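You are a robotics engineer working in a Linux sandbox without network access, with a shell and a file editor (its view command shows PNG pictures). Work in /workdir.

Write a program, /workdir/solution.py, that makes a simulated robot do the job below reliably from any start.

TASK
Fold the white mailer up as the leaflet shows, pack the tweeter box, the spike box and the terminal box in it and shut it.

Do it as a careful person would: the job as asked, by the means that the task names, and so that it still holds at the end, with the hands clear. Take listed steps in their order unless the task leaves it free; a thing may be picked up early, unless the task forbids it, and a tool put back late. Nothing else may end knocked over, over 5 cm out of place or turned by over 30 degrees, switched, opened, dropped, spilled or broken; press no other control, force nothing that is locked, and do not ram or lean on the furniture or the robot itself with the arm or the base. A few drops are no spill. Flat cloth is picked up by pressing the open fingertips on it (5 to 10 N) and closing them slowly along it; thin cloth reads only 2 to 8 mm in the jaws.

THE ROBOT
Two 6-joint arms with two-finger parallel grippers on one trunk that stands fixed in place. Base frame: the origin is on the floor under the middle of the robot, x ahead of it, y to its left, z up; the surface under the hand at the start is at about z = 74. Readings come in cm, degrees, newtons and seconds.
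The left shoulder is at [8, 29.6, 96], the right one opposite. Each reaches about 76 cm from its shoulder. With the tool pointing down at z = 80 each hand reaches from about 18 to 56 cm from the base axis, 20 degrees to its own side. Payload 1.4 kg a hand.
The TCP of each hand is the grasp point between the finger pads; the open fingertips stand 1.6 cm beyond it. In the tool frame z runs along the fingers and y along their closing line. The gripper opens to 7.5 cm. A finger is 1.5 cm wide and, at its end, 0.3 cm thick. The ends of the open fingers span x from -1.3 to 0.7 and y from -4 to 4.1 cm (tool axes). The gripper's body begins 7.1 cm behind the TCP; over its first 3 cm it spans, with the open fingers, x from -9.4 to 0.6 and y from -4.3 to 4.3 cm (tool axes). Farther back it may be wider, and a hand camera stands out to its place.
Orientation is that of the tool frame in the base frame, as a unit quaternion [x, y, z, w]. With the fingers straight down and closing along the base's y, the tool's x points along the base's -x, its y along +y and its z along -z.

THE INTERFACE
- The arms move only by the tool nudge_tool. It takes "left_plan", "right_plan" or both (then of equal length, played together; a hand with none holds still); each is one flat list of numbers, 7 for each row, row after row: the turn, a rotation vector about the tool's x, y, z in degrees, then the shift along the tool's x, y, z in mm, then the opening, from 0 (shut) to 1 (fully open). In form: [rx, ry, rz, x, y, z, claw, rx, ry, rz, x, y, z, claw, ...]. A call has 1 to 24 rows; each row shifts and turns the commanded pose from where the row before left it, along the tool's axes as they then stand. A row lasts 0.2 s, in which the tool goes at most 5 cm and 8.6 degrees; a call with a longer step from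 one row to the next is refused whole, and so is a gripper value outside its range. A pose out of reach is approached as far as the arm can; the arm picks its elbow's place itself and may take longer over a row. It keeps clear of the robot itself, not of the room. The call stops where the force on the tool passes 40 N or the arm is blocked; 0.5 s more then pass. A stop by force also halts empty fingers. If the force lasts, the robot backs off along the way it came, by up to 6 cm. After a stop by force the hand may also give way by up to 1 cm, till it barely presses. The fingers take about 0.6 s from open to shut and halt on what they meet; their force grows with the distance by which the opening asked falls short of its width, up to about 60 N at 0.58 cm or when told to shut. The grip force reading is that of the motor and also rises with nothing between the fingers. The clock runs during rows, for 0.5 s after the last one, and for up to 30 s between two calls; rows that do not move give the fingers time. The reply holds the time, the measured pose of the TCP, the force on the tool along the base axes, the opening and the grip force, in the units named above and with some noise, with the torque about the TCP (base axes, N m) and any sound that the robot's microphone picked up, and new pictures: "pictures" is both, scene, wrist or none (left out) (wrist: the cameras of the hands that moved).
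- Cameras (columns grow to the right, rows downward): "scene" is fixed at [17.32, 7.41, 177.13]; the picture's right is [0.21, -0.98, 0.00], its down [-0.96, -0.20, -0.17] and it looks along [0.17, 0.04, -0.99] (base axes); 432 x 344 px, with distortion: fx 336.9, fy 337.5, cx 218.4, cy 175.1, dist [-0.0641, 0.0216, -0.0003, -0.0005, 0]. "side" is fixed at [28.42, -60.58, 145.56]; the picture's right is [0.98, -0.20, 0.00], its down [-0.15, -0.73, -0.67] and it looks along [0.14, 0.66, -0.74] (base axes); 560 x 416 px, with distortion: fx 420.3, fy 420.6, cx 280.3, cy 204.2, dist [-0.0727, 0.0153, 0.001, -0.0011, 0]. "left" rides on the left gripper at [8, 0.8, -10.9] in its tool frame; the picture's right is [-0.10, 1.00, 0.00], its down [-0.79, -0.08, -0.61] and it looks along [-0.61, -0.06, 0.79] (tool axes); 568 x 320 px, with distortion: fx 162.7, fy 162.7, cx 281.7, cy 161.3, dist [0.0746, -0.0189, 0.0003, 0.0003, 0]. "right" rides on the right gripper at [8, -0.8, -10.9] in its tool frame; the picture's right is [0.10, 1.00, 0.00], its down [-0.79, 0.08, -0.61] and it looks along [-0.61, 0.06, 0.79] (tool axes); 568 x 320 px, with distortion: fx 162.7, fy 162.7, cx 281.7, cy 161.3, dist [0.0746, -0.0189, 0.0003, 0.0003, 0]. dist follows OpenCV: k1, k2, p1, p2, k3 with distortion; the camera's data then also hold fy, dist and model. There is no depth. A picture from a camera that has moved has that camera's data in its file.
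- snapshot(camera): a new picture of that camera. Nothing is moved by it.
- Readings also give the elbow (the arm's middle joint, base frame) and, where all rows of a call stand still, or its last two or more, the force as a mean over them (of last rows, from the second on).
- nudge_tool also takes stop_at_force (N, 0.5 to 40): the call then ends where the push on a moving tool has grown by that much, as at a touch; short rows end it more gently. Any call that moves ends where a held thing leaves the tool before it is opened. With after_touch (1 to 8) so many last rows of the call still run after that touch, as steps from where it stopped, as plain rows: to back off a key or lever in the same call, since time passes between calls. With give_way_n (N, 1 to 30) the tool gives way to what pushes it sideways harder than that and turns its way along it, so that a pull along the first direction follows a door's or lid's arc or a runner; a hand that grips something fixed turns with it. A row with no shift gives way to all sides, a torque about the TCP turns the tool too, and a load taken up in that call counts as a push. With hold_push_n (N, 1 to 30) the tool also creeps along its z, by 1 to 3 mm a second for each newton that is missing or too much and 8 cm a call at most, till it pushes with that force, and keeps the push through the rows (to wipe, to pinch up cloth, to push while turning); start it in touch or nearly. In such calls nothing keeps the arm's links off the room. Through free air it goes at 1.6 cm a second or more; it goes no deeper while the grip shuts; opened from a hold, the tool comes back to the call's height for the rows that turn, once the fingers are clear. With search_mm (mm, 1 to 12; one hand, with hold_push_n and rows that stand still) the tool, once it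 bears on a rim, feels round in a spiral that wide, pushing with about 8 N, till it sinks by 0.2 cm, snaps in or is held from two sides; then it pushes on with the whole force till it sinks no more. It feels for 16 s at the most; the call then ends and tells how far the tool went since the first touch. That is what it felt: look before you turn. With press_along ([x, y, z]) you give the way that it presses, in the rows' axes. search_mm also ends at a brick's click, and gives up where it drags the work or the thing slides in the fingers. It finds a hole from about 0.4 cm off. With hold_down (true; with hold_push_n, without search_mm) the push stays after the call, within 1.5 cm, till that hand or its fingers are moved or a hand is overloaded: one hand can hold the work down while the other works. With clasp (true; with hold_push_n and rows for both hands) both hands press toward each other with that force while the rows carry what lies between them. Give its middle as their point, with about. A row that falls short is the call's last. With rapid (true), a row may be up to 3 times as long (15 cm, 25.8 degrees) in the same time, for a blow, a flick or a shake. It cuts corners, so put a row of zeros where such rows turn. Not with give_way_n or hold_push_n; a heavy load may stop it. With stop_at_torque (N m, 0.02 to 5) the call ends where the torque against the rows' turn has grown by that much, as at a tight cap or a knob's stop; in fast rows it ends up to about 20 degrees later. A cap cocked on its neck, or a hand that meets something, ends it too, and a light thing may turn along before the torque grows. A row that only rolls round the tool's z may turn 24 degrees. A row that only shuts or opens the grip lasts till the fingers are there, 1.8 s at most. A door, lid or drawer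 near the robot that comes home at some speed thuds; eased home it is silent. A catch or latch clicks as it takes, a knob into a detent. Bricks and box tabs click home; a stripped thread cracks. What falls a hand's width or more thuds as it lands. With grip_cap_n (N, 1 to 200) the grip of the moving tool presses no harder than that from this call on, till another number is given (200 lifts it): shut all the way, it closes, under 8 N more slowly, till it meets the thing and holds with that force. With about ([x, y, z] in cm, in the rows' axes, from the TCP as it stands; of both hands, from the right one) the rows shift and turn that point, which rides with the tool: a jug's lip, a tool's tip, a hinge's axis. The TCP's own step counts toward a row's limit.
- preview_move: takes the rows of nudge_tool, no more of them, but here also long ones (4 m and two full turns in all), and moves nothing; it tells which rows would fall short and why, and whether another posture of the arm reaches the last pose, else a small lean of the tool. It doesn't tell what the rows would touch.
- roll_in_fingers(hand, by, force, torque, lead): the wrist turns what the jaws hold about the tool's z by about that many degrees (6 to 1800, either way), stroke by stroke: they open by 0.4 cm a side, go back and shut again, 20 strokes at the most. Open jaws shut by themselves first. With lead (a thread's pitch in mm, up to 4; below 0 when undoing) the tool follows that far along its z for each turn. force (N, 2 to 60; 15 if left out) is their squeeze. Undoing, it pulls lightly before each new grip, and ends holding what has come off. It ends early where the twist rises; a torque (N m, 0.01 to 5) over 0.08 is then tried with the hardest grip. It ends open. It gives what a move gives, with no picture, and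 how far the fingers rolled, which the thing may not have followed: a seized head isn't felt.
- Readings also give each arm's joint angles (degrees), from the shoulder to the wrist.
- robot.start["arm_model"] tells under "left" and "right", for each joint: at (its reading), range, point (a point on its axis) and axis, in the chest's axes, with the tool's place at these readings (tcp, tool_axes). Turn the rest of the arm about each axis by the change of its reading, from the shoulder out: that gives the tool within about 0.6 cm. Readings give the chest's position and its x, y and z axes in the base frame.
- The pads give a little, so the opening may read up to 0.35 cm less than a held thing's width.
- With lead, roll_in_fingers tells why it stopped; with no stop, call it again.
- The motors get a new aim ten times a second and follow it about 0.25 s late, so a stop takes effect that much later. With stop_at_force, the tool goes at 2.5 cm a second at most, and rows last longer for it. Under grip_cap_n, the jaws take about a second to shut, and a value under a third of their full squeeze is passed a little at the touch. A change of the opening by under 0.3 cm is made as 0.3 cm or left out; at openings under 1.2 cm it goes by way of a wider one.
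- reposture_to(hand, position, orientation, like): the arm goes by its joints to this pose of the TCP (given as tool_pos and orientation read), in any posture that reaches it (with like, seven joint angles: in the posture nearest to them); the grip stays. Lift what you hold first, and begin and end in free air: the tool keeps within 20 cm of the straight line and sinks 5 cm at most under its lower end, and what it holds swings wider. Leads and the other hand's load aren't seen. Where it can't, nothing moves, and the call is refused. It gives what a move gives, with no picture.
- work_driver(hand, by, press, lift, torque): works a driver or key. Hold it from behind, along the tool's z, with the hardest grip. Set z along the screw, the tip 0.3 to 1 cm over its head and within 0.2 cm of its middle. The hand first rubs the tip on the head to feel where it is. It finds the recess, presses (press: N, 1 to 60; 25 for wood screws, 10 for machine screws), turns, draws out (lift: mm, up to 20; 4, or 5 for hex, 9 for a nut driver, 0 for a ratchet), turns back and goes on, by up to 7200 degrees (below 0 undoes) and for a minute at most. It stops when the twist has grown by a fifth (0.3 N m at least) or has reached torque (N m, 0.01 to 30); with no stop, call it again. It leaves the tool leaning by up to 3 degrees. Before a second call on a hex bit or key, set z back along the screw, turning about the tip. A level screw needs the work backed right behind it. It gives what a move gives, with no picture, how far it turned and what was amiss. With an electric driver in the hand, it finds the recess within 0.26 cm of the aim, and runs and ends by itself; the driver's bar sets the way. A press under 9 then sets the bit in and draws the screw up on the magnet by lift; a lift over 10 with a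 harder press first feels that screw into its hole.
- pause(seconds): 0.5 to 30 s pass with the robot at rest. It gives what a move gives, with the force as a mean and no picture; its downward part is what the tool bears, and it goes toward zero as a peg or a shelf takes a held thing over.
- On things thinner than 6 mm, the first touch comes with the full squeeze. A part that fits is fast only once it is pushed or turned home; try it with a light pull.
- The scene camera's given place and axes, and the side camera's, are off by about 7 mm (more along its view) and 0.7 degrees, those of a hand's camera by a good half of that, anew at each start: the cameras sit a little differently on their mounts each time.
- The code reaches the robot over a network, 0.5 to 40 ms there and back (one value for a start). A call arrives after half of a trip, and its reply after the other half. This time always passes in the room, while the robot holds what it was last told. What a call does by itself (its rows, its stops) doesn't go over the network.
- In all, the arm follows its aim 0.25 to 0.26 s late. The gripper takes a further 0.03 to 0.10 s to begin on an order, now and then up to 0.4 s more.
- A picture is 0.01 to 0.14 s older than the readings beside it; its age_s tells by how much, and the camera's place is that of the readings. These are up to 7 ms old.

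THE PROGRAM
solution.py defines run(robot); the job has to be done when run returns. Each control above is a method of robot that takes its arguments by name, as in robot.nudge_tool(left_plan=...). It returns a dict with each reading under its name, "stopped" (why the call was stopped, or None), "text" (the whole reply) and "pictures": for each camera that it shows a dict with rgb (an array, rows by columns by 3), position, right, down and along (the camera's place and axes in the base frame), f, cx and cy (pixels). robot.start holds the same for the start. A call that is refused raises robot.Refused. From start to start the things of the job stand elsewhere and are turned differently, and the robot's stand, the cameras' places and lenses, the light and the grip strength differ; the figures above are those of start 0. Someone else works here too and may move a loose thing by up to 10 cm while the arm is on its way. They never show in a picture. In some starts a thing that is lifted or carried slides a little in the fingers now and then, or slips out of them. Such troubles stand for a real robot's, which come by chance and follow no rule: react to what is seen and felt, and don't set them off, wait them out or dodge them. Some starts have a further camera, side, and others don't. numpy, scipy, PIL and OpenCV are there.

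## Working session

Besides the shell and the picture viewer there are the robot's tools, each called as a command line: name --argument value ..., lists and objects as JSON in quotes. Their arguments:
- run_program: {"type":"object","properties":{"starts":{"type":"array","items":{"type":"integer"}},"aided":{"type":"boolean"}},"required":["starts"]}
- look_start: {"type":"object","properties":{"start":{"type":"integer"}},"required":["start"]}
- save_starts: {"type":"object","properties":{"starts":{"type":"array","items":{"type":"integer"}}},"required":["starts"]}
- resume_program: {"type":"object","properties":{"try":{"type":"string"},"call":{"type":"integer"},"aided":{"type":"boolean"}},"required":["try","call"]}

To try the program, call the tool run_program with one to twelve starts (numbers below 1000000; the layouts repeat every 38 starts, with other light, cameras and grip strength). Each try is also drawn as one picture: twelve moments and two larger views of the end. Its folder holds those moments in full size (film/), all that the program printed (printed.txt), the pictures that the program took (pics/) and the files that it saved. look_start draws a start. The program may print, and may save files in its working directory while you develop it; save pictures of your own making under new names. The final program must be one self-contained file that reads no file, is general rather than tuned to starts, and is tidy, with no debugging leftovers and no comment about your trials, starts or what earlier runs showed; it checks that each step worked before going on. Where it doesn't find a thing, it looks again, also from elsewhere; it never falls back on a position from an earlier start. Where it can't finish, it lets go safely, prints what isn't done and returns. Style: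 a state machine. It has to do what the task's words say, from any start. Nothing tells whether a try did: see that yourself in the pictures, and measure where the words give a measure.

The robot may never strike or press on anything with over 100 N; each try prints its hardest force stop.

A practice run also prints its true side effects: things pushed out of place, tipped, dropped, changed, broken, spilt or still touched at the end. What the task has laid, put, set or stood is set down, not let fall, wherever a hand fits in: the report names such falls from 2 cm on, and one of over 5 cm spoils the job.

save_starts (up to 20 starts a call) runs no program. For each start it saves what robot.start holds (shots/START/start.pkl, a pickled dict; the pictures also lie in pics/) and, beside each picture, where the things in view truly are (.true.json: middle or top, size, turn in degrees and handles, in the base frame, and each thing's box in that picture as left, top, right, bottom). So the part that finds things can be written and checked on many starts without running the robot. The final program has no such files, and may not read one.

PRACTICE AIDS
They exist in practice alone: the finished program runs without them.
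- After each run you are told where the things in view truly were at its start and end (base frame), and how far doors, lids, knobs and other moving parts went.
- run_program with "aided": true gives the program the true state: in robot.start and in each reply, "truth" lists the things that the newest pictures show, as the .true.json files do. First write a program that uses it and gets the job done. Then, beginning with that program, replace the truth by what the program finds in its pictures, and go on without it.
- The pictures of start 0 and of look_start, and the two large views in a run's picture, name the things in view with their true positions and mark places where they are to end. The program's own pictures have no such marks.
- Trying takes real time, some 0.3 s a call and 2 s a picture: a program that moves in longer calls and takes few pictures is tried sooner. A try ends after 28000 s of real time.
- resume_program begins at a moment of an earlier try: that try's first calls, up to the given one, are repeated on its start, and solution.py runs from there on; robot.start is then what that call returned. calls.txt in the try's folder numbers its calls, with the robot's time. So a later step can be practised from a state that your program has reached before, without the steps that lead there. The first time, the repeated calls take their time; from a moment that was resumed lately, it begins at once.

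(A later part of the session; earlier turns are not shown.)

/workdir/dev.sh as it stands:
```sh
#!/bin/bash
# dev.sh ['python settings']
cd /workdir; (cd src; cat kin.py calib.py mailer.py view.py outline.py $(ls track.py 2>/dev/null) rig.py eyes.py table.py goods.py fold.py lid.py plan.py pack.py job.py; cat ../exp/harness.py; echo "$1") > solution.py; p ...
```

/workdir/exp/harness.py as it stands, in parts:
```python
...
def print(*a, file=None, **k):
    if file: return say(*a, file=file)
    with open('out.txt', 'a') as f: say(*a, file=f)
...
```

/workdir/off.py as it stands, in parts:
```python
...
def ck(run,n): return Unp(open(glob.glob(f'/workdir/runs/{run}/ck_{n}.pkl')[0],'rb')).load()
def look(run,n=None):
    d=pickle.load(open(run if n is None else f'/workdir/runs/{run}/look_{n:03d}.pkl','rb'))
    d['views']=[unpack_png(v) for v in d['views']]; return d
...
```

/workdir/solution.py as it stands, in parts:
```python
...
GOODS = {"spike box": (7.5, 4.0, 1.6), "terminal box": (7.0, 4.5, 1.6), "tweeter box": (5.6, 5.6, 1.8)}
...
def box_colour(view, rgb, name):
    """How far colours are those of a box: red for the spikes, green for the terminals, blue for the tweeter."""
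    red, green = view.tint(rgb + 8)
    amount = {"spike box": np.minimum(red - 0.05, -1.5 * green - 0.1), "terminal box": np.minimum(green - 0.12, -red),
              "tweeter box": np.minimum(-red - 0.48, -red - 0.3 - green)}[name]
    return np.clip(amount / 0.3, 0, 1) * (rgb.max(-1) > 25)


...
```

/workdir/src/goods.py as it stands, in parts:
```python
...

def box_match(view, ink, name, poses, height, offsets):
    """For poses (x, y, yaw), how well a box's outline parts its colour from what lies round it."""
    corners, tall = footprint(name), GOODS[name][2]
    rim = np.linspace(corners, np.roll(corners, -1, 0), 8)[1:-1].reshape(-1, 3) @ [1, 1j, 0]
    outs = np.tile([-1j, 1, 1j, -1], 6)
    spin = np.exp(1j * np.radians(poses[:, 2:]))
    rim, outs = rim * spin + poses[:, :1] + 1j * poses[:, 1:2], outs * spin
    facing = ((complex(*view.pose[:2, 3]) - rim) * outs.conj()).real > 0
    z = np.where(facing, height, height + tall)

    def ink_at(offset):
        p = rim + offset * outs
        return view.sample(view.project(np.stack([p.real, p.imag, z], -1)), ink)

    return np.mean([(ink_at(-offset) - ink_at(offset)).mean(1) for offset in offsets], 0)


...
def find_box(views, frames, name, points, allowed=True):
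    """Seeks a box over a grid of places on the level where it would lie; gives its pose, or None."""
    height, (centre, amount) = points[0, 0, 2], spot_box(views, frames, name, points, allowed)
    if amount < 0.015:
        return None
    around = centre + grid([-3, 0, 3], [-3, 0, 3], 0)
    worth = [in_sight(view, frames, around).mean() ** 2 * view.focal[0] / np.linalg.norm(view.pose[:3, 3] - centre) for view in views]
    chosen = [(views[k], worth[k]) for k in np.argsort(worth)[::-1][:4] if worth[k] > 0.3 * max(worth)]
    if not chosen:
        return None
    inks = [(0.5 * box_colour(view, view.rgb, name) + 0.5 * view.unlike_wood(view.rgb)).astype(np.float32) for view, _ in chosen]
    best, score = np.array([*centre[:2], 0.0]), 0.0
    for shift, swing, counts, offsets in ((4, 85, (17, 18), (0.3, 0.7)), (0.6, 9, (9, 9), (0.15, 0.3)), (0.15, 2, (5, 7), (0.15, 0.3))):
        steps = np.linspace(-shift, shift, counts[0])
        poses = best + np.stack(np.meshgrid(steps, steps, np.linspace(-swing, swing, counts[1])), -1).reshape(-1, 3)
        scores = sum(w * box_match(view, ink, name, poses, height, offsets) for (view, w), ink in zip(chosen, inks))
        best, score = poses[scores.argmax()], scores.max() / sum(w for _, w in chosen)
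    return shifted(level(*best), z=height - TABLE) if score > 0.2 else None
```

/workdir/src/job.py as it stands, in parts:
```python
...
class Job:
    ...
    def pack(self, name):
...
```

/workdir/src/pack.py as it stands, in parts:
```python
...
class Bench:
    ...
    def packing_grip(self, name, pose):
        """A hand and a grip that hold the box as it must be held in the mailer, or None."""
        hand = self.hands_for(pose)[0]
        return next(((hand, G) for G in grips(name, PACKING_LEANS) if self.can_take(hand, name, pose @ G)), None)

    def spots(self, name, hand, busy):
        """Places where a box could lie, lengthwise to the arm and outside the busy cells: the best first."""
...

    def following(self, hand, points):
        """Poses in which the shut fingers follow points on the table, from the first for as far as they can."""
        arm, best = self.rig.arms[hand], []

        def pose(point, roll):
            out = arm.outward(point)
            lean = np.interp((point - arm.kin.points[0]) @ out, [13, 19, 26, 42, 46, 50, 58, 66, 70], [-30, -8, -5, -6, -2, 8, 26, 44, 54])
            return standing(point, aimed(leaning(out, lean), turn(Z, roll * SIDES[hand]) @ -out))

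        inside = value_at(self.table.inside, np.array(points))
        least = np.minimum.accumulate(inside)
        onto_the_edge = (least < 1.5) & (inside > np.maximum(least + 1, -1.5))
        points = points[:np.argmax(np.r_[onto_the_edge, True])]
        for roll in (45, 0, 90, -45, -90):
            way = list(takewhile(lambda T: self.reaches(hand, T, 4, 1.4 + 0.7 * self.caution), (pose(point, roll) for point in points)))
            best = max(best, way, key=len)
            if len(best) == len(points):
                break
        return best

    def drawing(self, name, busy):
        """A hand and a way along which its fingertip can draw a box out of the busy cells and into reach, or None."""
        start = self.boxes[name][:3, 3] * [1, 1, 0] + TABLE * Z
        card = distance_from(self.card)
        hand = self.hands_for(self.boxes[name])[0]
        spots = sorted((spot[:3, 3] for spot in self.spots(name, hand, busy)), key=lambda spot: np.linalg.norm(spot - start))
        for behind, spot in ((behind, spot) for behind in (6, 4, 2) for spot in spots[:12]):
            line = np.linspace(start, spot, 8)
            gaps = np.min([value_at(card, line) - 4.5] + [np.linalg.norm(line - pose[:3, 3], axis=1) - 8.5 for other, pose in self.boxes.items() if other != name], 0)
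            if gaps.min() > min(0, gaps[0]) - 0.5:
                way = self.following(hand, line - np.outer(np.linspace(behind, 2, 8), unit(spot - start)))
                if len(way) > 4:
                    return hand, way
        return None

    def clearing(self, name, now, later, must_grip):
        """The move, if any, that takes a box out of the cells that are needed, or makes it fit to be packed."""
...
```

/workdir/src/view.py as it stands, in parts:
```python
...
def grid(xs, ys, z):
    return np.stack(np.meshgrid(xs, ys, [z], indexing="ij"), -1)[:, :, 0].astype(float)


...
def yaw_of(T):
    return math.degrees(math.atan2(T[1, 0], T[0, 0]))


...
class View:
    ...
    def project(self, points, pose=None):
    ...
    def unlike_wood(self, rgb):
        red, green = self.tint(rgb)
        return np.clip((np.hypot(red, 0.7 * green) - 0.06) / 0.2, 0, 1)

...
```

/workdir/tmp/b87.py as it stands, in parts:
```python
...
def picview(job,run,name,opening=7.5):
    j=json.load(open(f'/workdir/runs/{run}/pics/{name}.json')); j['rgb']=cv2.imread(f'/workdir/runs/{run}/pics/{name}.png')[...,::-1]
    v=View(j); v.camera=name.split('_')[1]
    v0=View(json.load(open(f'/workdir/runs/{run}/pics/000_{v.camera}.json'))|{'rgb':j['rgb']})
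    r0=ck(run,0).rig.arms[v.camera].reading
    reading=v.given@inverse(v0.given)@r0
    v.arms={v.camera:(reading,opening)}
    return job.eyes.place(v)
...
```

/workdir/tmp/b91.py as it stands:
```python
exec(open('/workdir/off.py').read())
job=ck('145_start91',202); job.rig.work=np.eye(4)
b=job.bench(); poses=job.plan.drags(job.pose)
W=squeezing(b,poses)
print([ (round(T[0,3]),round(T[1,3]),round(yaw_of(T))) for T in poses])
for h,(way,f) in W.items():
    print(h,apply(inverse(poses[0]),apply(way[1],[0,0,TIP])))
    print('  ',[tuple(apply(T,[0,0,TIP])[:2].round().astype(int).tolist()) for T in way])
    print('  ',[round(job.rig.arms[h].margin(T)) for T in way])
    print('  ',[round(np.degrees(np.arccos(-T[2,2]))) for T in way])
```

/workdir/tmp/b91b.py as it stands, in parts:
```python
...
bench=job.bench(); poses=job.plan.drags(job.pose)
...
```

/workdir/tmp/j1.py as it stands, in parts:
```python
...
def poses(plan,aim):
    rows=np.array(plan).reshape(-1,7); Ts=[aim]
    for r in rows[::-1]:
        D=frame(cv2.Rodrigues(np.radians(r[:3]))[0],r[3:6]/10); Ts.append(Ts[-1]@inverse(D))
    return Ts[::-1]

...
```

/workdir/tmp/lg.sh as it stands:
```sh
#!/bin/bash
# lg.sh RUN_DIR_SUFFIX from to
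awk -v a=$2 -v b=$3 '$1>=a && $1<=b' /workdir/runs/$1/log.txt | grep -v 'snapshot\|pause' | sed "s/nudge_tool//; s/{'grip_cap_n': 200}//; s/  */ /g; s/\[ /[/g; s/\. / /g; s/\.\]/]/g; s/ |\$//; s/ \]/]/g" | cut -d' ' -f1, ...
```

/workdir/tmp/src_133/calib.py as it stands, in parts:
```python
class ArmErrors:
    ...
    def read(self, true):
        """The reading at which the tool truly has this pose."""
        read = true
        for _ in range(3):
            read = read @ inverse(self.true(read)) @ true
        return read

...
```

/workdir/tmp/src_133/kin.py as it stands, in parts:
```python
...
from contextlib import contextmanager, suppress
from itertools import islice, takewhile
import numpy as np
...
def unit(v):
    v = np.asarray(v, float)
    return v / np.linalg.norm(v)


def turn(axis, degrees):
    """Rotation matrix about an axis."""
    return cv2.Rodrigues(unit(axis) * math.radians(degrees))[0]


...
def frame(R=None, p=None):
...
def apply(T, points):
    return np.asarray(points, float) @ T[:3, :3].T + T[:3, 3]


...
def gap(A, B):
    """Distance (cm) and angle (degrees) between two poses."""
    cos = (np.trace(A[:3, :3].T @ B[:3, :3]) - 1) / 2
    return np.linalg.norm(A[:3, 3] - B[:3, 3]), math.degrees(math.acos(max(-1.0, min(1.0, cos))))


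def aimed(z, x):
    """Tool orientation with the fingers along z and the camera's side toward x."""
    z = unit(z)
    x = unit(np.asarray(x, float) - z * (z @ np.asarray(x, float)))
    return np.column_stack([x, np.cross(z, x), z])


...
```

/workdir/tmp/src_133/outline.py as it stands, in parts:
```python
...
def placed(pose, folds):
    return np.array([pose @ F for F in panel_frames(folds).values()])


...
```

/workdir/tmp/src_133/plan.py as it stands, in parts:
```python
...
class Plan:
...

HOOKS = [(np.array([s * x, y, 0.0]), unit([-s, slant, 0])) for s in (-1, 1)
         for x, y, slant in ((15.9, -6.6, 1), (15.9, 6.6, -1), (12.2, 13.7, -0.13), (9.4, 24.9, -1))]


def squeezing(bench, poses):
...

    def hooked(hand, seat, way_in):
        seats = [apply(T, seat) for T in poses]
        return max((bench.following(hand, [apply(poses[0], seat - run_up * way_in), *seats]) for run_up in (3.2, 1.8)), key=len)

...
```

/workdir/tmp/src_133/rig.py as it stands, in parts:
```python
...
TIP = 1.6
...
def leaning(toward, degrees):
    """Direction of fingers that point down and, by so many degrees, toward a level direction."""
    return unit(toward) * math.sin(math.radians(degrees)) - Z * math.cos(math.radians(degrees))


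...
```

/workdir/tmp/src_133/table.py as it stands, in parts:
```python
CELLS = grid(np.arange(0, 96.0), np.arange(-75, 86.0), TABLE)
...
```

```bash
cd /workdir; python3 - <<'E'
import re
p='src/plan.py'; s=open(p).read()
s=s.replace('''HOOKS = [(np.array([s * x, y, 0.0]), unit([-s, slant, 0])) for s in (-1, 1)
         for x, y, slant in ((15.9, -6.6, 1), (15.9, 6.6, -1), (12.2, 13.7, -0.13), (9.4, 24.9, -1))]
''','''# Corners of the blank: the fingertip's seat, its way in, and for how many poses it may stay (it binds in the narrow slot).
HOOKS = [(np.array([s * x, y, 0.0]), unit([-s, slant, 0]), stay) for s in (-1, 1)
         for x, y, slant, stay in ((15.9, -6.6, 1, None), (15.9, 6.6, -1, None), (12.2, 13.7, -0.13, 4), (9.4, 24.9, -1, None))]
''')
s=s.replace('''    def hooked(hand, seat, way_in):
        seats = [apply(T, seat) for T in poses]
''','''    def hooked(hand, seat, way_in, stay):
        seats = [apply(T, seat) for T in poses[:stay]]
''')
open(p,'w').write(s)
E
python3 tmp/b91.py; ls runs/145_start97/pics | grep right.png; cat > tmp/b97.py <<'E'
__name__='x'
exec(open('/workdir/tmp/b87.py').read())
job=ck('145_start97',126); ims=[]
for n in ('150_right','180_right','210_right','249_right'):
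    try: v=picview(job,'145_start97',n)
    except Exception as e: print(n,e); continue
    name='spike box'
    ims.append(np.hstack([v.rgb[...,::-1]/255,*[np.dstack([a]*3) for a in (box_colour(v,v.rgb,name),v.unlike_wood(v.rgb))]])*255)
cv2.imwrite('/workdir/tmp/a.png',np.vstack(ims))
E
python3 tmp/b97.py; cat src/view.py | sed -n 1,110p
```

```text
[(33, 17, -149), (33, 16, -141), (33, 15, -134), (33, 14, -126), (32, 13, -119), (31, 12, -111), (31, 11, -104), (30, 10, -97), (30, 9, -89), (30, 8, -82), (30, 7, -74), (31, 6, -67), (32, 5, -59), (33, 4, -52), (35, 3, -45), (36, 2, -37), (36, 1, -30), (36, 0, -22), (37, -1, -15), (37, -2, -7), (37, -3, 0)]
left [-15.41  -7.29   0.08]
   [(43, 34), (42, 31), (41, 32), (39, 32), (36, 31), (33, 31), (30, 30), (27, 29), (25, 27), (23, 25), (21, 24)]
   [39, 41, 44, 48, 52, 54, 47, 41, 37, 36, 37]
   [6, 6, 6, 5, 5, 5, 6, 7, 8, 11, 16]
right [10.16 25.28  0.08]
   [(37, -13), (38, -10), (41, -10), (44, -10), (47, -8), (50, -7), (51, -5), (53, -4), (55, -2), (56, 1), (56, 3)]
   [43, 39, 32, 22, 14, 11, 12, 13, 13, 13, 13]
   [6, 6, 6, 4, 1, 5, 10, 15, 21, 26, 30]
000_right.png
009_right.png
013_right.png
018_right.png
022_right.png
027_right.png
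031_right.png
036_right.png
040_right.png
045_right.png
050_right.png
054_right.png
059_right.png
066_right.png
101_right.png
103_right.png
122_right.png
144_right.png
146_right.png
155_right.png
177_right.png
179_right.png
188_right.png
210_right.png
213_right.png
228_right.png
249_right.png
251_right.png
260_right.png
150_right [Errno 2] No such file or directory: '/workdir/runs/145_start97/pics/150_right.json'
180_right [Errno 2] No such file or directory: '/workdir/runs/145_start97/pics/180_right.json'


TABLE = 74.0
WOOD = np.array([0.39, 0.03])
ROBOT_PLATE = np.array([[-12.0, -47.0, 83.5], [17.0, 47.0, 89.5]])


def grid(xs, ys, z):
    return np.stack(np.meshgrid(xs, ys, [z], indexing="ij"), -1)[:, :, 0].astype(float)


def level(x, y, yaw):
    return frame(turn(Z, yaw), [x, y, TABLE])


def yaw_of(T):
    return math.degrees(math.atan2(T[1, 0], T[0, 0]))


def crosses_block(eye, points, block):
    """Whether the lines from the eye to the points pass through a block (its lowest and highest corner)."""
    ray = points - eye
    t = (np.asarray(block)[:, None] - eye) / np.where(np.abs(ray) < 1e-9, 1e-9, ray)
    return np.maximum(t.min(0).max(-1), 0.0) < np.minimum(t.max(0).min(-1), 1.0)


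def gripper_blocks(opening):
    inner, wide = opening / 2 - 0.2, max(4.8, opening / 2 + 3.1)
    fingers = [[(back, s * inner, z0), (0.7, s * (inner + thick), z1)]
               for s in (-1, 1) for back, thick, z0, z1 in ((-2.2, 1.3, 0.3, 1.9), (-4.0, 2.2, -1.3, 0.3), (-8.5, 3.1, -6, -1.3))]
    return fingers + [[(-9.4, -wide, -9.2), (0.9, wide, -4.6)], [(-7.6, -3.4, -17), (-1.0, 3.4, -9)]]


class View:
    """A picture, the camera's pose, and the parts of the robot that stand in its way."""

    def __init__(self, picture):
        self.focal = np.array([picture["f"], picture.get("fy", picture["f"])], float)
        self.centre = np.array([picture["cx"], picture["cy"]], float)
        self.lens = np.array(picture.get("dist", np.zeros(5)), float)
        axes = np.array([picture["right"], picture["down"], picture["along"]], float).T
        self.given = self.pose = frame(Rot.from_matrix(axes).as_matrix(), picture["position"])
        self.rgb = np.asarray(picture["rgb"], np.float32) + 4
        self.size = np.array(self.rgb.shape[1::-1])
        self.blocks, self.spheres = [(np.eye(4), ROBOT_PLATE)], []
        self.wood = WOOD

    def project(self, points, pose=None):
        pose = self.pose if pose is None else pose
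        p = (points - pose[:3, 3]) @ pose[:3, :3]
        x, y = (p[..., k] / np.maximum(p[..., 2], 0.5) for k in (0, 1))
        k1, k2, p1, p2, k3 = self.lens
        r = np.minimum(x * x + y * y, 4.2)
        scale = 1 + r * (k1 + r * (k2 + r * k3))
        return np.stack([x * scale + 2 * p1 * x * y + p2 * (r + 2 * x * x),
                         y * scale + 2 * p2 * x * y + p1 * (r + 2 * y * y)], -1) * self.focal + self.centre

    def sees(self, points):
        """Which points lie in the picture and are not hidden by the robot."""
        shape, points, eye = points.shape[:-1], points.reshape(-1, 3), self.pose[:3, 3]
        pixels, ray = self.project(points), points - eye
        seen = (ray @ self.pose[:3, 2] > 1) & (pixels > 1).all(1) & (pixels < self.size - 2).all(1)
        for T, block in self.blocks:
            seen &= ~crosses_block(apply(inverse(T), eye), apply(inverse(T), points), block)
        for centres, radii in self.spheres:
            v, length = centres - eye, np.linalg.norm(ray, axis=1, keepdims=True)
            along = ray @ v.T / length
            seen &= ~(((v * v).sum(1) - along ** 2 < radii ** 2) & (along > 0) & (along < length)).any(1)
        return seen.reshape(shape)

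    def looks_down_on(self, points):
        ray = self.pose[:3, 3] - points
        return ray[..., 2] > 0.3 * np.linalg.norm(ray, axis=-1)

    def sample(self, pixels, image=None):
        image = self.rgb if image is None else image
        flat = pixels.reshape(-1, pixels.shape[-2], 2).astype(np.float32)
        values = cv2.remap(image, flat, None, cv2.INTER_LINEAR, borderMode=cv2.BORDER_REPLICATE)
        return values.reshape(pixels.shape[:-1] + image.shape[2:])

    def tint(self, rgb):
        """How much redder and how much greener than the table's wood colours are."""
        r, g, b = np.moveaxis(np.log(rgb), -1, 0)
        return r - b - self.wood[0], 2 * g - r - b - self.wood[1]

    def unlike_wood(self, rgb):
        red, green = self.tint(rgb)
        return np.clip((np.hypot(red, 0.7 * green) - 0.06) / 0.2, 0, 1)

    def balance(self, guess, spread):
        """Takes the colour of the wood from the picture: the reddest common one on the table that is near a guess."""
        self.wood = guess
        points = grid(np.arange(34, 59, 1.0), np.arange(-40, 56, 1.0), TABLE)
        rgb = self.sample(self.project(points))[self.sees(points)]
        red, green = self.tint(rgb[(rgb.max(1) > 60) & (rgb.max(1) < 255)])
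        near = (np.abs(red) < spread) & (np.abs(green) < 0.65 * spread)
        if near.sum() > 100:
            near &= red > np.percentile(red[near], 80) - 0.08
            self.wood = guess + [np.median(red[near]), np.median(green[near])]
        return self.wood

    def materials(self, points):
        """Which of the points show wood, which show card, and which are seen at all."""
        rgb, seen = self.sample(self.project(points)), self.sees(points) & self.looks_down_on(points)
        red, green = self.tint(rgb)
        light = rgb.max(-1)
        glare = light > 257
        wood = seen & (light > 45) & (red > np.where(glare, -0.22, -0.12)) & (red < 0.22) & (np.abs(green) < np.where(glare, 0.25, 0.11))
        card = seen & (light > 95) & ~wood & (red < -0.17) & (red > -0.55) & (np.abs(green) < 0.14)
        return np.array([wood, card, seen], np.float32)[ WARN:0@2.031] global loadsave.cpp:1063 imwrite_ Unsupported depth image for selected encoder is fallbacked to CV_8U.
```

```bash
cd /workdir; sed -i "s/'150_right','180_right','210_right','249_right'/'144_right','177_right','249_right'/" tmp/b97.py; python3 tmp/b97.py 2>/dev/null
```

```text
(no output)
```

View /workdir/tmp/a.png

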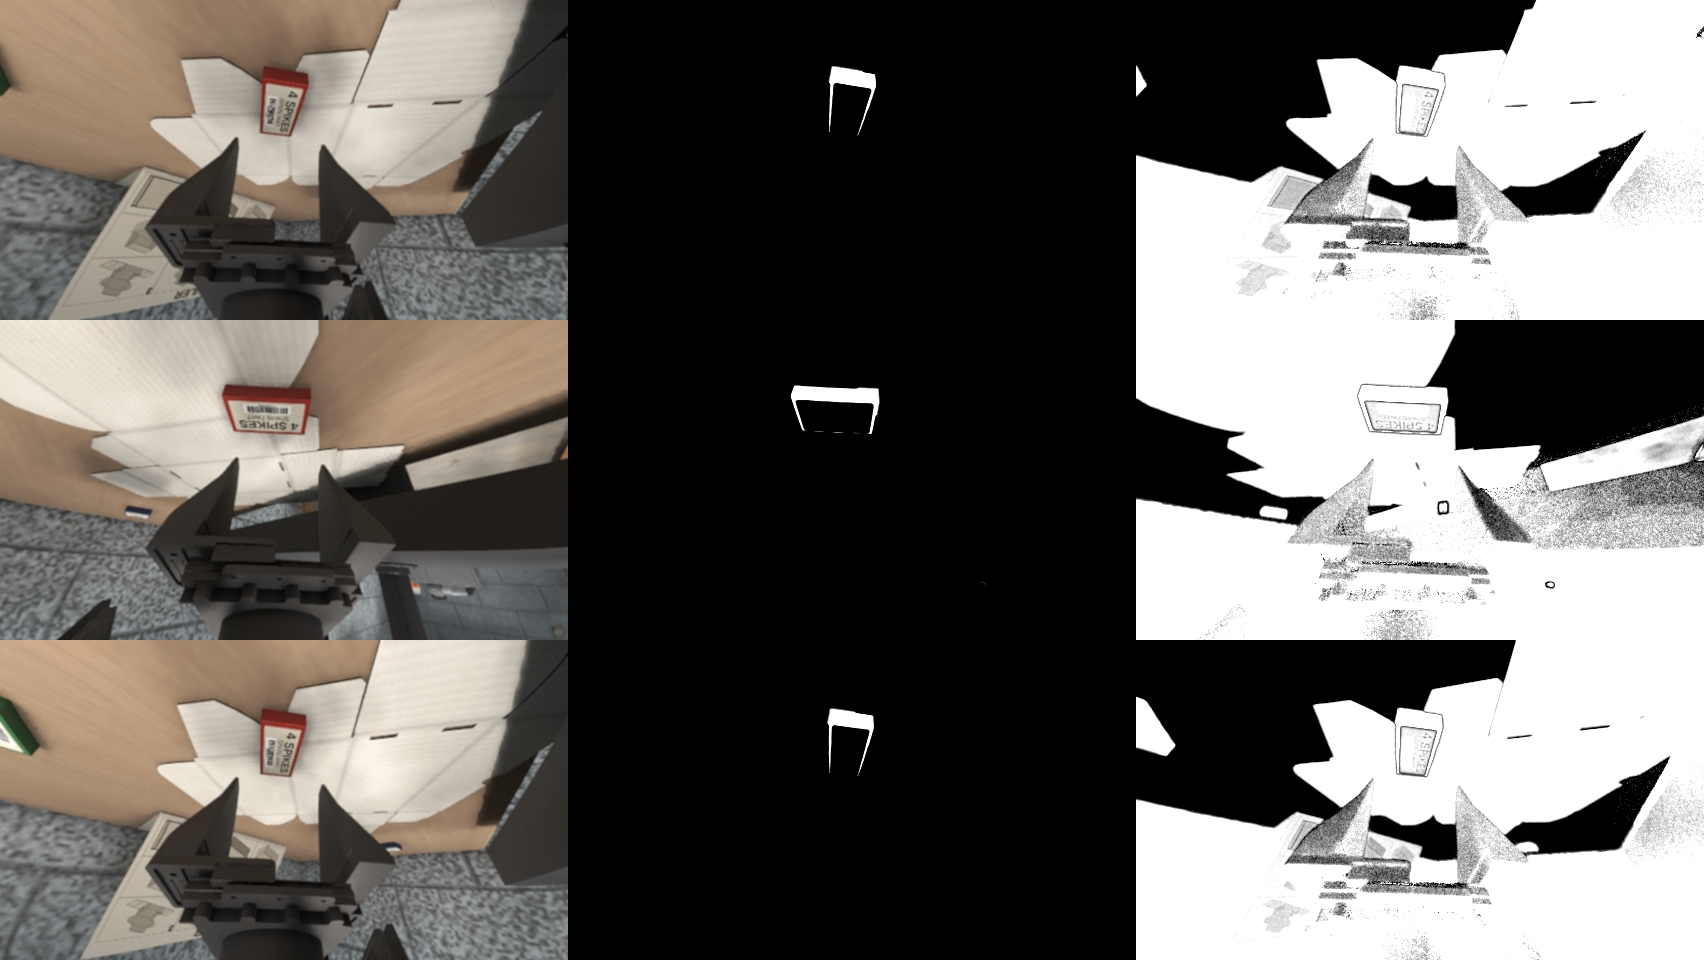

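```bash
cd /workdir; cp src/goods.py tmp/goods_old.py; python3 - <<'E'
p='src/goods.py'; s=open(p).read()
s=s.replace('''def box_match(view''','''def box_ink(view, name, centre):
    """A picture that is bright on the box near a place: by its colour, filled in over the label, and by not being wood."""
    colour = box_colour(view, view.rgb, name).astype(np.float32)
    near = np.zeros(colour.shape, np.uint8)
    cv2.fillConvexPoly(near, cv2.convexHull(view.project(centre + grid([-7, 7], [-7, 7], 0)).reshape(-1, 2).astype(np.int32)), 1)
    count, labels, sizes, _ = cv2.connectedComponentsWithStats(near * (colour > 0.5))
    if count > 1:
        areas = np.r_[0, sizes[1:, cv2.CC_STAT_AREA]]
        cv2.fillConvexPoly(colour, cv2.convexHull(cv2.findNonZero(np.uint8(areas[labels] > 0.1 * areas.max()))), 1)
    return (colour + view.unlike_wood(view.rgb).astype(np.float32)) / 2


def box_match(view''')
s=s.replace('''    inks = [(0.5 * box_colour(view, view.rgb, name) + 0.5 * view.unlike_wood(view.rgb)).astype(np.float32) for view, _ in chosen]
''','''    inks = [box_ink(view, name, centre) for view, _ in chosen]
''')
open(p,'w').write(s)
E
cat > tmp/b97.py <<'E'
__name__='x'
exec(open('/workdir/tmp/b87.py').read())
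import types
old=dict(globals()); exec(open('/workdir/tmp/goods_old.py').read(),old)
xyz=lambda T: None if T is None else '(%.2f %.2f %.1f)'%(T[0,3],T[1,3],yaw_of(T)%180)
for run,n,pics in (('145_start97',126,('144_right','146_right','177_right','210_right','249_right')),('142_start87',421,('465_right','491_right'))):
    job=ck(run,n)
    if not hasattr(job.eyes,'woods'): job.eyes.woods=ck('145_start97',126).eyes.woods
    for n in pics:
        v=picview(job,run,n); name='spike box'; known=job.boxes[name]
        around = known[:3, 3] + grid(np.arange(-12, 12.1, 0.75), np.arange(-12, 12.1, 0.75), 0)
        fr=placed(job.pose,job.folds)
        print(run,n,xyz(known),'old',xyz(old['find_box']([v],fr,name,around)),'new',xyz(find_box([v],fr,name,around)))
E
python3 tmp/b97.py; ls runs/145_start97/look_* | head -3; ls shots | head -50 | tr '\n' ' '; cat src/eyes.py | sed -n 1,50p
```

```text
145_start97 144_right (33.57 -2.07 48.6) old None new (33.77 -2.02 46.6)
145_start97 146_right (33.57 -2.07 48.6) old (31.45 -1.97 130.8) new (33.25 -2.55 45.7)
145_start97 177_right (33.57 -2.07 48.6) old (36.70 -6.80 138.2) new (33.77 -2.07 44.3)
145_start97 210_right (33.57 -2.07 48.6) old (36.77 -6.65 136.6) new (33.77 -2.00 46.6)
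145_start97 249_right (33.57 -2.07 48.6) old None new (32.90 -2.82 42.8)
142_start87 465_right (59.23 -32.35 178.9) old (59.08 -32.98 177.2) new (59.08 -32.98 177.2)
142_start87 491_right (59.23 -32.35 178.9) old (59.08 -32.98 177.2) new (59.08 -33.05 177.9)
runs/145_start97/look_058.pkl
runs/145_start97/look_109.pkl
runs/145_start97/look_139.pkl
0 1 10 11 12 13 14 15 16 17 18 19 2 20 21 22 23 24 25 26 27 28 29 3 30 31 32 33 34 35 36 37 4 5 6 7 8 9 

def mirrored(T, hand):
    """A pose given for the left hand, as it is for this hand."""
    flip = np.diag([1.0, -SIDES[hand], 1.0, 1.0])
    return flip @ T @ flip


def gazing(x, y, z, heading, lean, roll):
    return frame(turn(turn(Z, heading) @ -Y, lean) @ turn(Z, roll) @ aimed(-Z, -X), [x, y, z])


ASIDE = frame(turn(Z, 35) @ aimed(leaning(X, 15), -X), [27, 45, 101])
CALIBRATION_POSES = [gazing(*numbers) for numbers in (
    (42, 22, 84, 150, 15, -30), (51, 18, 87, 45, 25, -30), (36, 27, 84, 30, 50, -135), (32, 23, 87, -90, 0, -135),
    (45, 6, 90, -60, 80, -135), (34, 11, 90, -15, 75, -75), (44, 33, 86, -30, 65, -60), (48, 25, 87, -75, 55, -75),
    (37, 12, 82, -105, 55, -75), (35, 23, 84, -60, 75, 30), (38, 5, 97, -45, 45, 60), (38, 12, 82, -135, 35, 45))]


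class Eyes:
    """Takes pictures and knows where the cameras truly are."""

    def __init__(self, rig):
        first = {camera: View(picture) for camera, picture in rig.robot.start["pictures"].items()}
        self.rig, self.woods = rig, {camera: view.balance(WOOD, 0.35) for camera, view in first.items()}
        self.fixed = {camera: view.given for camera, view in first.items() if camera not in HANDS}

    def look(self, *cameras):
        self.rig.call("pause", seconds=0.5)
        views = []
        for camera in cameras:
            view = View(self.rig.call("snapshot", camera=camera)["pictures"][camera])
            view.camera, view.arms = camera, {hand: (arm.reading, arm.opening) for hand, arm in self.rig.arms.items()}
            views.append(self.place(view))
        return views

    def place(self, view):
        """Gives a view the best known pose of its camera and of the arms."""
        view.blocks, view.spheres = view.blocks[:1], []
        view.pose = self.fixed.get(view.camera)
        for hand, (reading, opening) in view.arms.items():
            arm = self.rig.arms[hand]
            tool = arm.errors.true(reading)
            centres, radii = arm.kin.spheres(tool)
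            if hand == view.camera:
                view.pose = arm.errors.camera(reading, view.given)
                view.blocks += [(tool, block) for block in gripper_blocks(opening)]
                centres, radii = centres[arm.kin.HAND:], radii[arm.kin.HAND:]
            view.spheres.append((centres, radii + 1.0))
        view.balance(self.woods[view.camera], 0.1)
```

```bash
cd /workdir; sed -i 's/near \* (colour > 0.5)/near * (colour > 0.1)/' src/goods.py; python3 tmp/b97.py; cat > tmp/bx.py <<'E'
exec(open('/workdir/off.py').read())
old=dict(globals()); exec(open('/workdir/tmp/goods_old.py').read(),old)
xyz=lambda T: None if T is None else '(%.1f %.1f %.0f)'%(T[0,3],T[1,3],yaw_of(T)%180)
import json
D=[]
for run in sorted(glob.glob('/workdir/runs/145_start*')):
    r=run.split('/')[-1]
    cks=sorted(int(f.split('_')[-1][:-4]) for f in glob.glob(run+'/ck_*.pkl'))
    for f in sorted(glob.glob(run+'/look_*.pkl'))[::3]:
        n=int(f[-7:-4]); nx=[c for c in cks if c>=n]
        if not nx: continue
        job=ck(r,nx[0]); d=look(f); fr=placed(job.pose,job.folds); t=job.plan.table
        for name in job.boxes:
            a=old['find_box'](d['views'],fr,name,CELLS,(t.inside>0)&(t.room>0)); b=find_box(d['views'],fr,name,CELLS,(t.inside>0)&(t.room>0))
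            if a is None and b is None: continue
            g=(9,9) if a is None or b is None else (gap(a,b)[0],abs((yaw_of(a)-yaw_of(b)+45)%90-45) if name[0:2]=='tw' else abs((yaw_of(a)-yaw_of(b)+90)%180-90))
            D.append(g)
            if g[0]>0.5 or g[1]>5: print(r,n,name,xyz(a),xyz(b),xyz(job.boxes[name]))
print(len(D),np.percentile(D,[50,90,99],axis=0))
E
time timeout 500 python3 tmp/bx.py
```

```text
145_start97 144_right (33.57 -2.07 48.6) old None new (33.67 -2.10 47.2)
145_start97 146_right (33.57 -2.07 48.6) old (31.45 -1.97 130.8) new (33.67 -2.10 47.2)
145_start97 177_right (33.57 -2.07 48.6) old (36.70 -6.80 138.2) new (33.85 -2.07 46.6)
145_start97 210_right (33.57 -2.07 48.6) old (36.77 -6.65 136.6) new (33.72 -2.00 45.7)
145_start97 249_right (33.57 -2.07 48.6) old None new (33.70 -2.10 42.5)
142_start87 465_right (59.23 -32.35 178.9) old (59.08 -32.98 177.2) new (59.00 -33.20 177.2)
142_start87 491_right (59.23 -32.35 178.9) old (59.08 -32.98 177.2) new (58.93 -33.50 172.1)
145_start104 56 spike box (58.1 -23.1 77) (57.6 -22.4 38) (58.1 -23.1 77)
145_start104 167 spike box (54.8 -33.6 1) (54.9 -33.4 173) (54.8 -33.6 1)
145_start95 165 tweeter box (54.5 35.3 99) (54.9 35.1 105) (54.5 35.3 99)
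145_start98 131 terminal box (55.2 -33.9 2) (55.1 -33.6 174) (55.2 -33.9 2)
145_start98 195 terminal box (55.3 -34.1 176) (55.2 -33.9 170) (55.3 -34.1 176)
145_start99 158 spike box (58.9 -33.0 174) (58.9 -32.7 180) (58.9 -33.0 174)
145_start99 384 spike box (58.9 -33.0 174) (58.9 -32.6 180) (58.9 -33.0 174)
188 [[0.08 0.67]
 [0.21 2.25]
 [0.38 7.55]]
real	3m0.072s
user	3m48.687s
sys	0m1.675s
```

```bash
cd /workdir; python3 - <<'E'
p='src/goods.py'; s=open(p).read()
a=s.index('def box_ink'); b=s.index('def box_match')
s=s[:a]+'''def box_ink(view, name, centre):
    """A picture that is bright on the box near a place: by not being wood, and by its colour, filled in over the label."""
    colour, other = box_colour(view, view.rgb, name), view.unlike_wood(view.rgb)
    near, filled = np.zeros((2, *colour.shape), np.uint8)
    cv2.fillConvexPoly(near, cv2.convexHull(view.project(centre + grid([-7, 7], [-7, 7], 0)).reshape(-1, 2).astype(np.int32)), 1)
    labels = cv2.connectedComponents(near * (colour > 0.1) * (other > 0.6))[1]
    amounts = np.bincount(labels.ravel(), (colour * (labels > 0)).ravel())
    if amounts.max() > 0:
        cv2.fillConvexPoly(filled, cv2.convexHull(cv2.findNonZero(np.uint8(amounts[labels] > 0.1 * amounts.max()))), 1)
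    return ((np.maximum(colour, filled * other) + other) / 2).astype(np.float32)


'''+s[b:]
open(p,'w').write(s)
E
python3 tmp/b97.py; sed -i "s#runs/145_start\*'))#runs/145_start*'))[:0]+['/workdir/runs/145_start%d'%k for k in (104,95,98,99)]#" tmp/bx.py; time timeout 500 python3 tmp/bx.py
```

```text
145_start97 144_right (33.57 -2.07 48.6) old None new (33.67 -2.10 46.6)
145_start97 146_right (33.57 -2.07 48.6) old (31.45 -1.97 130.8) new (33.67 -2.10 46.6)
145_start97 177_right (33.57 -2.07 48.6) old (36.70 -6.80 138.2) new (33.77 -2.00 45.7)
145_start97 210_right (33.57 -2.07 48.6) old (36.77 -6.65 136.6) new (33.77 -1.92 45.0)
145_start97 249_right (33.57 -2.07 48.6) old None new (33.17 -2.47 41.2)
142_start87 465_right (59.23 -32.35 178.9) old (59.08 -32.98 177.2) new (59.08 -32.98 177.9)
142_start87 491_right (59.23 -32.35 178.9) old (59.08 -32.98 177.2) new (59.00 -33.05 177.2)
145_start104 167 spike box (54.8 -33.6 1) (54.9 -33.6 173) (54.8 -33.6 1)
145_start95 165 tweeter box (54.5 35.3 99) (54.9 35.1 105) (54.5 35.3 99)
72 [[0.08 0.67]
 [0.22 2.89]
 [0.35 7.16]]
real	0m58.727s
user	1m26.463s
sys	0m0.720s
```

```bash
cd /workdir; python3 - <<'E'
p='src/pack.py'; s=open(p).read()
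s=s.replace('''    def following(self, hand, points):
        """Poses in which the shut fingers follow points on the table, from the first for as far as they can."""''','''    def following(self, hand, points, trail=0 * Z):
        """Poses in which the shut fingers, leaning by a further `trail`, follow points on the table for as far as they can."""''')
s=s.replace("aimed(leaning(out, lean), turn(Z, roll","aimed(unit(leaning(out, lean) + trail), turn(Z, roll")
s=s.replace('''        """A hand and a way along which its fingertip can draw a box out of the busy cells and into reach, or None."""''','''        """A hand and a way along which its fingertip, behind a box or on it, can draw it to a free place in reach, or None."""''')
s=s.replace('''        for behind, spot in ((behind, spot) for behind in (6, 4, 2) for spot in spots[:12]):
            line = np.linspace(start, spot, 8)
''','''        for (behind, trail), spot in product(((6, 0), (4, 0), (2, 0), (0, 0.4), (0, 0.8)), spots[:12]):
            line, back = np.linspace(start, spot, 8), unit(start - spot)
''')
s=s.replace('''                way = self.following(hand, line - np.outer(np.linspace(behind, 2, 8), unit(spot - start)))
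''','''                hold = np.outer(np.linspace(behind, 2, 8), back) if behind else GOODS[name][2] * Z
                way = self.following(hand, line + hold, trail * back)
''')
open(p,'w').write(s)
E
grep -n "import" src/kin.py; sed -i 's/^from itertools import islice, takewhile/from itertools import islice, product, takewhile/' src/kin.py; grep -n "itertools" src/kin.py
cat > tmp/b96.py <<'E'
exec(open('/workdir/off.py').read())
job=ck('145_start96',384); job.rig.work=np.eye(4); job.rig.reachable=lambda *a: True
name='spike box'; print(job.pose[:3,3],yaw_of(job.pose),job.boxes[name][:3,3],yaw_of(job.boxes[name]),job.packed,job.folds['lid'])
def show():
    t=time.time(); m=job.clearing('packing')
    if not m: print('  none',job.bench().packing_grip(name,job.boxes[name]) is not None,'%.1f'%(time.time()-t)); return
    if m[0]=='draw':
        way=m[2][1]; print('  draw',m[2][0],len(way),apply(way[0],[0,0,TIP]),apply(way[-1],[0,0,TIP]),way[0][:3,2],'%.1f'%(time.time()-t))
    else: print('  ',m[0],'%.1f'%(time.time()-t))
job.boxes={name:job.boxes[name]}
show()
for s in (-1,1):
  for x,y,a in ((12.6,0,90),(12.6,4,90),(12.6,-4,90),(14.3,0,0),(14.2,3,45),(14.2,-3,-45),(15,0,90),(17,0,90),(17,0,0),(13,8,60),(12,-9,0),(5,-8.3,0),(5,-11,90)):
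    job.boxes={name:job.pose@frame(turn(Z,a),[s*x,y,0])}
    print((s*x,y,a),end=''); show()
E
python3 tmp/b96.py
```

```text
1:import math
2:import re
3:from collections import Counter
4:from contextlib import contextmanager, suppress
5:from itertools import islice, takewhile
6:import numpy as np
7:import cv2
8:from scipy.optimize import least_squares
9:from scipy.spatial.transform import Rotation as Rot
5:from itertools import islice, product, takewhile
[39.6  -0.15 74.  ] -89.60000000000002 [ 39.57 -12.57  74.  ] 0.833333333333333 set() -20.4375
  draw right 8 [ 39.45 -11.78  75.88] [ 37.13 -23.21  75.9 ] [-0.    0.33 -0.95] 3.1
(-12.6, 0, 90)  draw left 8 [39.38 11.65 75.87] [36.15 24.21 75.9 ] [ 0.02 -0.32 -0.95] 1.6
(-12.6, 4, 90)  draw left 8 [43.39 11.81 76.12] [43.19 24.34 76.11] [-0.05 -0.6  -0.8 ] 1.8
(-12.6, -4, 90)  draw left 8 [34.8  11.98 75.78] [33.5  24.36 75.86] [-0.03 -0.33 -0.94] 1.6
(-14.3, 0, 0)   park 0.2
(-14.2, 3, 45)  draw left 8 [42.43 13.26 75.86] [38.15 24.21 75.89] [ 0.06 -0.31 -0.95] 1.6
(-14.2, -3, -45)   park 0.8
(-15, 0, 90)  draw left 8 [39.51 14.22 75.82] [38.2  24.4  75.82] [-0.03 -0.34 -0.94] 1.8
(-17, 0, 90)   park 0.3
(-17, 0, 0)   park 0.2
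(-13, 8, 60)  draw left 8 [46.88 12.39 75.86] [48.55 24.34 75.91] [-0.09 -0.35 -0.93] 1.4
(-12, -9, 0)   park 0.7
(-5, -8.3, 0)  none False 0.7
(-5, -11, 90)   park 0.5
(12.6, 0, 90)  draw right 8 [ 39.57 -11.95  75.88] [ 37.13 -23.21  75.9 ] [ 0.    0.33 -0.95] 1.5
(12.6, 4, 90)  draw right 8 [ 43.54 -12.05  76.1 ] [ 42.12 -23.33  76.12] [ 0.02  0.6  -0.8 ] 1.7
(12.6, -4, 90)  draw right 8 [ 35.54 -11.99  75.89] [ 35.05 -23.23  75.89] [-0.06  0.33 -0.94] 1.6
(14.3, 0, 0)   park 0.5
(14.2, 3, 45)   park 1.2
(14.2, -3, -45)   park 1.2
(15, 0, 90)  draw right 8 [ 39.58 -14.59  75.82] [ 40.63 -23.5   75.85] [-0.14  0.33 -0.93] 2.0
(17, 0, 90)   park 0.5
(17, 0, 0)   park 0.4
(13, 8, 60)  draw right 8 [ 47.64 -12.3   75.9 ] [ 46.13 -23.23  75.89] [ 0.01  0.35 -0.94] 2.1
(12, -9, 0)   park 0.9
(5, -8.3, 0)  none False 1.0
(5, -11, 90)   park 0.6
```

```bash
cd /workdir; ./dev.sh "RESUME=('145_start96',384); STOP_AT=('bend_tuck',)"
```

```text
(no output)
```

resume_program --try "145_start96" --call 384 --aided true

```text
start 96: the program ran to its end; ended at 786 s after 96 calls; force stops 0; side effects: none; picture: runs/146_start96/film.png
truly, at the start (base frame, cm): white mailer middle [42.9, 3.5, 74.1], turned -96.0 degrees; tweeter box middle [39.1, 43.6, 74.9], turned -133.0 degrees; white mailer inside top [43.3, 3.5, 74.3], turned -96.0 degrees; spike box middle [55.1, -19.1, 74.8], turned -92.0 degrees; terminal box middle [65.3, -34.3, 74.8], turned 180.0 degrees; white mailer left front ear middle [34.9, 17.1, 74.1], turned to -0.0 degrees (shut 90.0, open 0.0); red lead middle [41.4, -57.9, 74.3]; white mailer left outer wall middle [44.4, 17.4, 74.1], turned to -0.0 degrees (shut 90.0, open 0.0); white mailer left wall top middle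 [44.8, 21.4, 74.1], turned to 0.0 degrees (shut 90.0, open 0.0); white mailer left inner wall middle [45.3, 25.3, 74.1], turned to 0.0 degrees (shut 90.0, open 0.0); white mailer front wall middle [33.5, 4.5, 74.1], turned to -0.0 degrees (shut 90.0, open 0.0); white mailer left back ear middle [53.6, 15.1, 74.1], turned to 0.0 degrees (shut 90.0, open 0.0); red plug middle [53.9, -55.5, 74.7], turned -90.0 degrees; red plug middle [53.9, -60.3, 74.7], turned -90.0 degrees; white mailer back wall middle [52.4, 2.5, 74.1], turned to -0.0 degrees (shut 90.0, open 0.0); white mailer right front ear middle [32.2, -8.1, 74.1], turned to -0.0 degrees (shut 90.0, open 0.0)
truly, at the end (base frame, cm): white mailer middle [39.2, 0.0, 74.1], turned -89.0 degrees; tweeter box middle [39.5, 0.4, 75.2], turned -90.0 degrees; white mailer inside top [39.6, 0.0, 74.3], turned -89.0 degrees; spike box middle [39.4, 6.0, 75.1], turned -180.0 degrees; terminal box middle [39.6, -5.5, 75.1], turned -178.0 degrees; white mailer left lid wing middle [47.1, 12.0, 86.8], turned to 0.0 degrees (shut 90.0, open 0.0); white mailer right lid wing middle [47.3, -11.8, 86.8], turned to 0.0 degrees (shut 90.0, open 0.0); white mailer right wall top middle [39.3, -10.0, 81.5], turned to 81.5 degrees (shut 90.0, open 0.0); white mailer left wall top middle [39.1, 10.0, 81.5], turned to 81.2 degrees (shut 90.0, open 0.0); white mailer right outer wall middle [39.3, -10.3, 77.8], turned to 89.7 degrees (shut 90.0, open 0.0); white mailer left outer wall middle [39.1, 10.4, 77.8], turned to 89.7 degrees (shut 90.0, open 0.0); white mailer right inner wall middle [39.3, -9.6, 78.0], turned to 97.9 degrees (shut 90.0, open 0.0); white mailer left inner wall middle [39.1, 9.7, 78.0], turned to 98.2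 degrees (shut 90.0, open 0.0); white mailer right back ear middle [42.6, -10.0, 77.7], turned to 89.5 degrees (shut 90.0, open 0.0); white mailer left back ear middle [42.4, 10.1, 77.7], turned to 89.5 degrees (shut 90.0, open 0.0); white mailer lid middle [47.2, 0.1, 86.8], turned to -19.8 degrees (shut 90.0, open 0.0)
truly, parts that move: white mailer left front ear turns from 90 (shut) to 0 (open) degrees: -0 at the start, -48.9 to 158.9 on the way, 89.5 at the end; white mailer left outer wall turns from 90 (shut) to 0 (open) degrees: -0 at the start, -0.1 to 90.4 on the way, 89.7 at the end; white mailer left wall top turns from 90 (shut) to 0 (open) degrees: 0 at the start, -0.7 to 81.2 on the way, 81.2 at the end; white mailer left inner wall turns from 90 (shut) to 0 (open) degrees: 0 at the start, 0 to 131 on the way, 98.2 at the end; white mailer front wall turns from 90 (shut) to 0 (open) degrees: -0 at the start, -0 to 152.9 on the way, 89.3 at the end; white mailer left back ear turns from 90 (shut) to 0 (open) degrees: 0 at the start, -72.1 to 153.8 on the way, 89.5 at the end; white mailer back wall turns from 90 (shut) to 0 (open) degrees: -0 at the start, -0 to 159.5 on the way, 89.2 at the end; white mailer right front ear turns from 90 (shut) to 0 (open) degrees: -0 at the start, -48.9 to 157 on the way, 89.5 at the end
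GIVE UP stop
```

```bash
cd /workdir; cat runs/146_start96/out.txt | cut -c1-180; tmp/lg.sh 146_start96 385 400
```

```text
#384 draw spike 
    sp now (37.2 -22.2 -11)
#400 pack spike 
    sp in (-5.9 0.2 -90) z1.1
#427 pack terminal 
    te in (5.4 0.3 -89) z1.1
#454 pack tweeter 
    tw in (-0.3 0.2 -1) z1.2
#480 bend_tuck  
GIVE UP stop
t=786 real 118
385 r [39.5 -11.8 79.4] z [2 19] aim [39.4 -11.8 79.4] F [0 0 1] g 0.0 | 
386 r [38.6 -13.2 75.7] z [2 19] aim [37.4 -15 74] F [0 1 4] g 0.0 | 
387 {'hold_push_n': 3} r [36.6 -21.5 75.8] z [3 22] aim [35 -23.5 74.3] F [2 3 6] g 0.0 | 
388 r [36.3 -22.3 75.7] z [4 22] aim [34.5 -24.2 74.3] F [2 3 6] g 0.0 | 
389 r [36.2 -21.9 82.3] z [3 22] aim [36.3 -22.3 82.7] F [-0 -0 -2] g 0.0 | 
390 r [35.3 -29 93.7] z [11 -0] aim [35.3 -29 93.4] F [-1 -1 -1] g 0.0 | 
391 reposture_to {'hand': 'right', 'position': [34.87596540623124, -28.929349626883877, 95.28134026000458], 'like': [1.7, 4.9, 0.0, 105.1, 60.8, 90.9, 6.6], 'orientation': [0.038843893360040384, 0.9960595171154691, -0.00012859203696113984, 0.07972812412455454]} 
397 r [29 -4.5 19.7] z [0 11] aim [29 -4.5 19.4] F [-1 -1 0] g 7.4 | 
```

```bash
cd /workdir; ./dev.sh "STOP_AT=('raise_front',)"
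```

```text
(no output)
```

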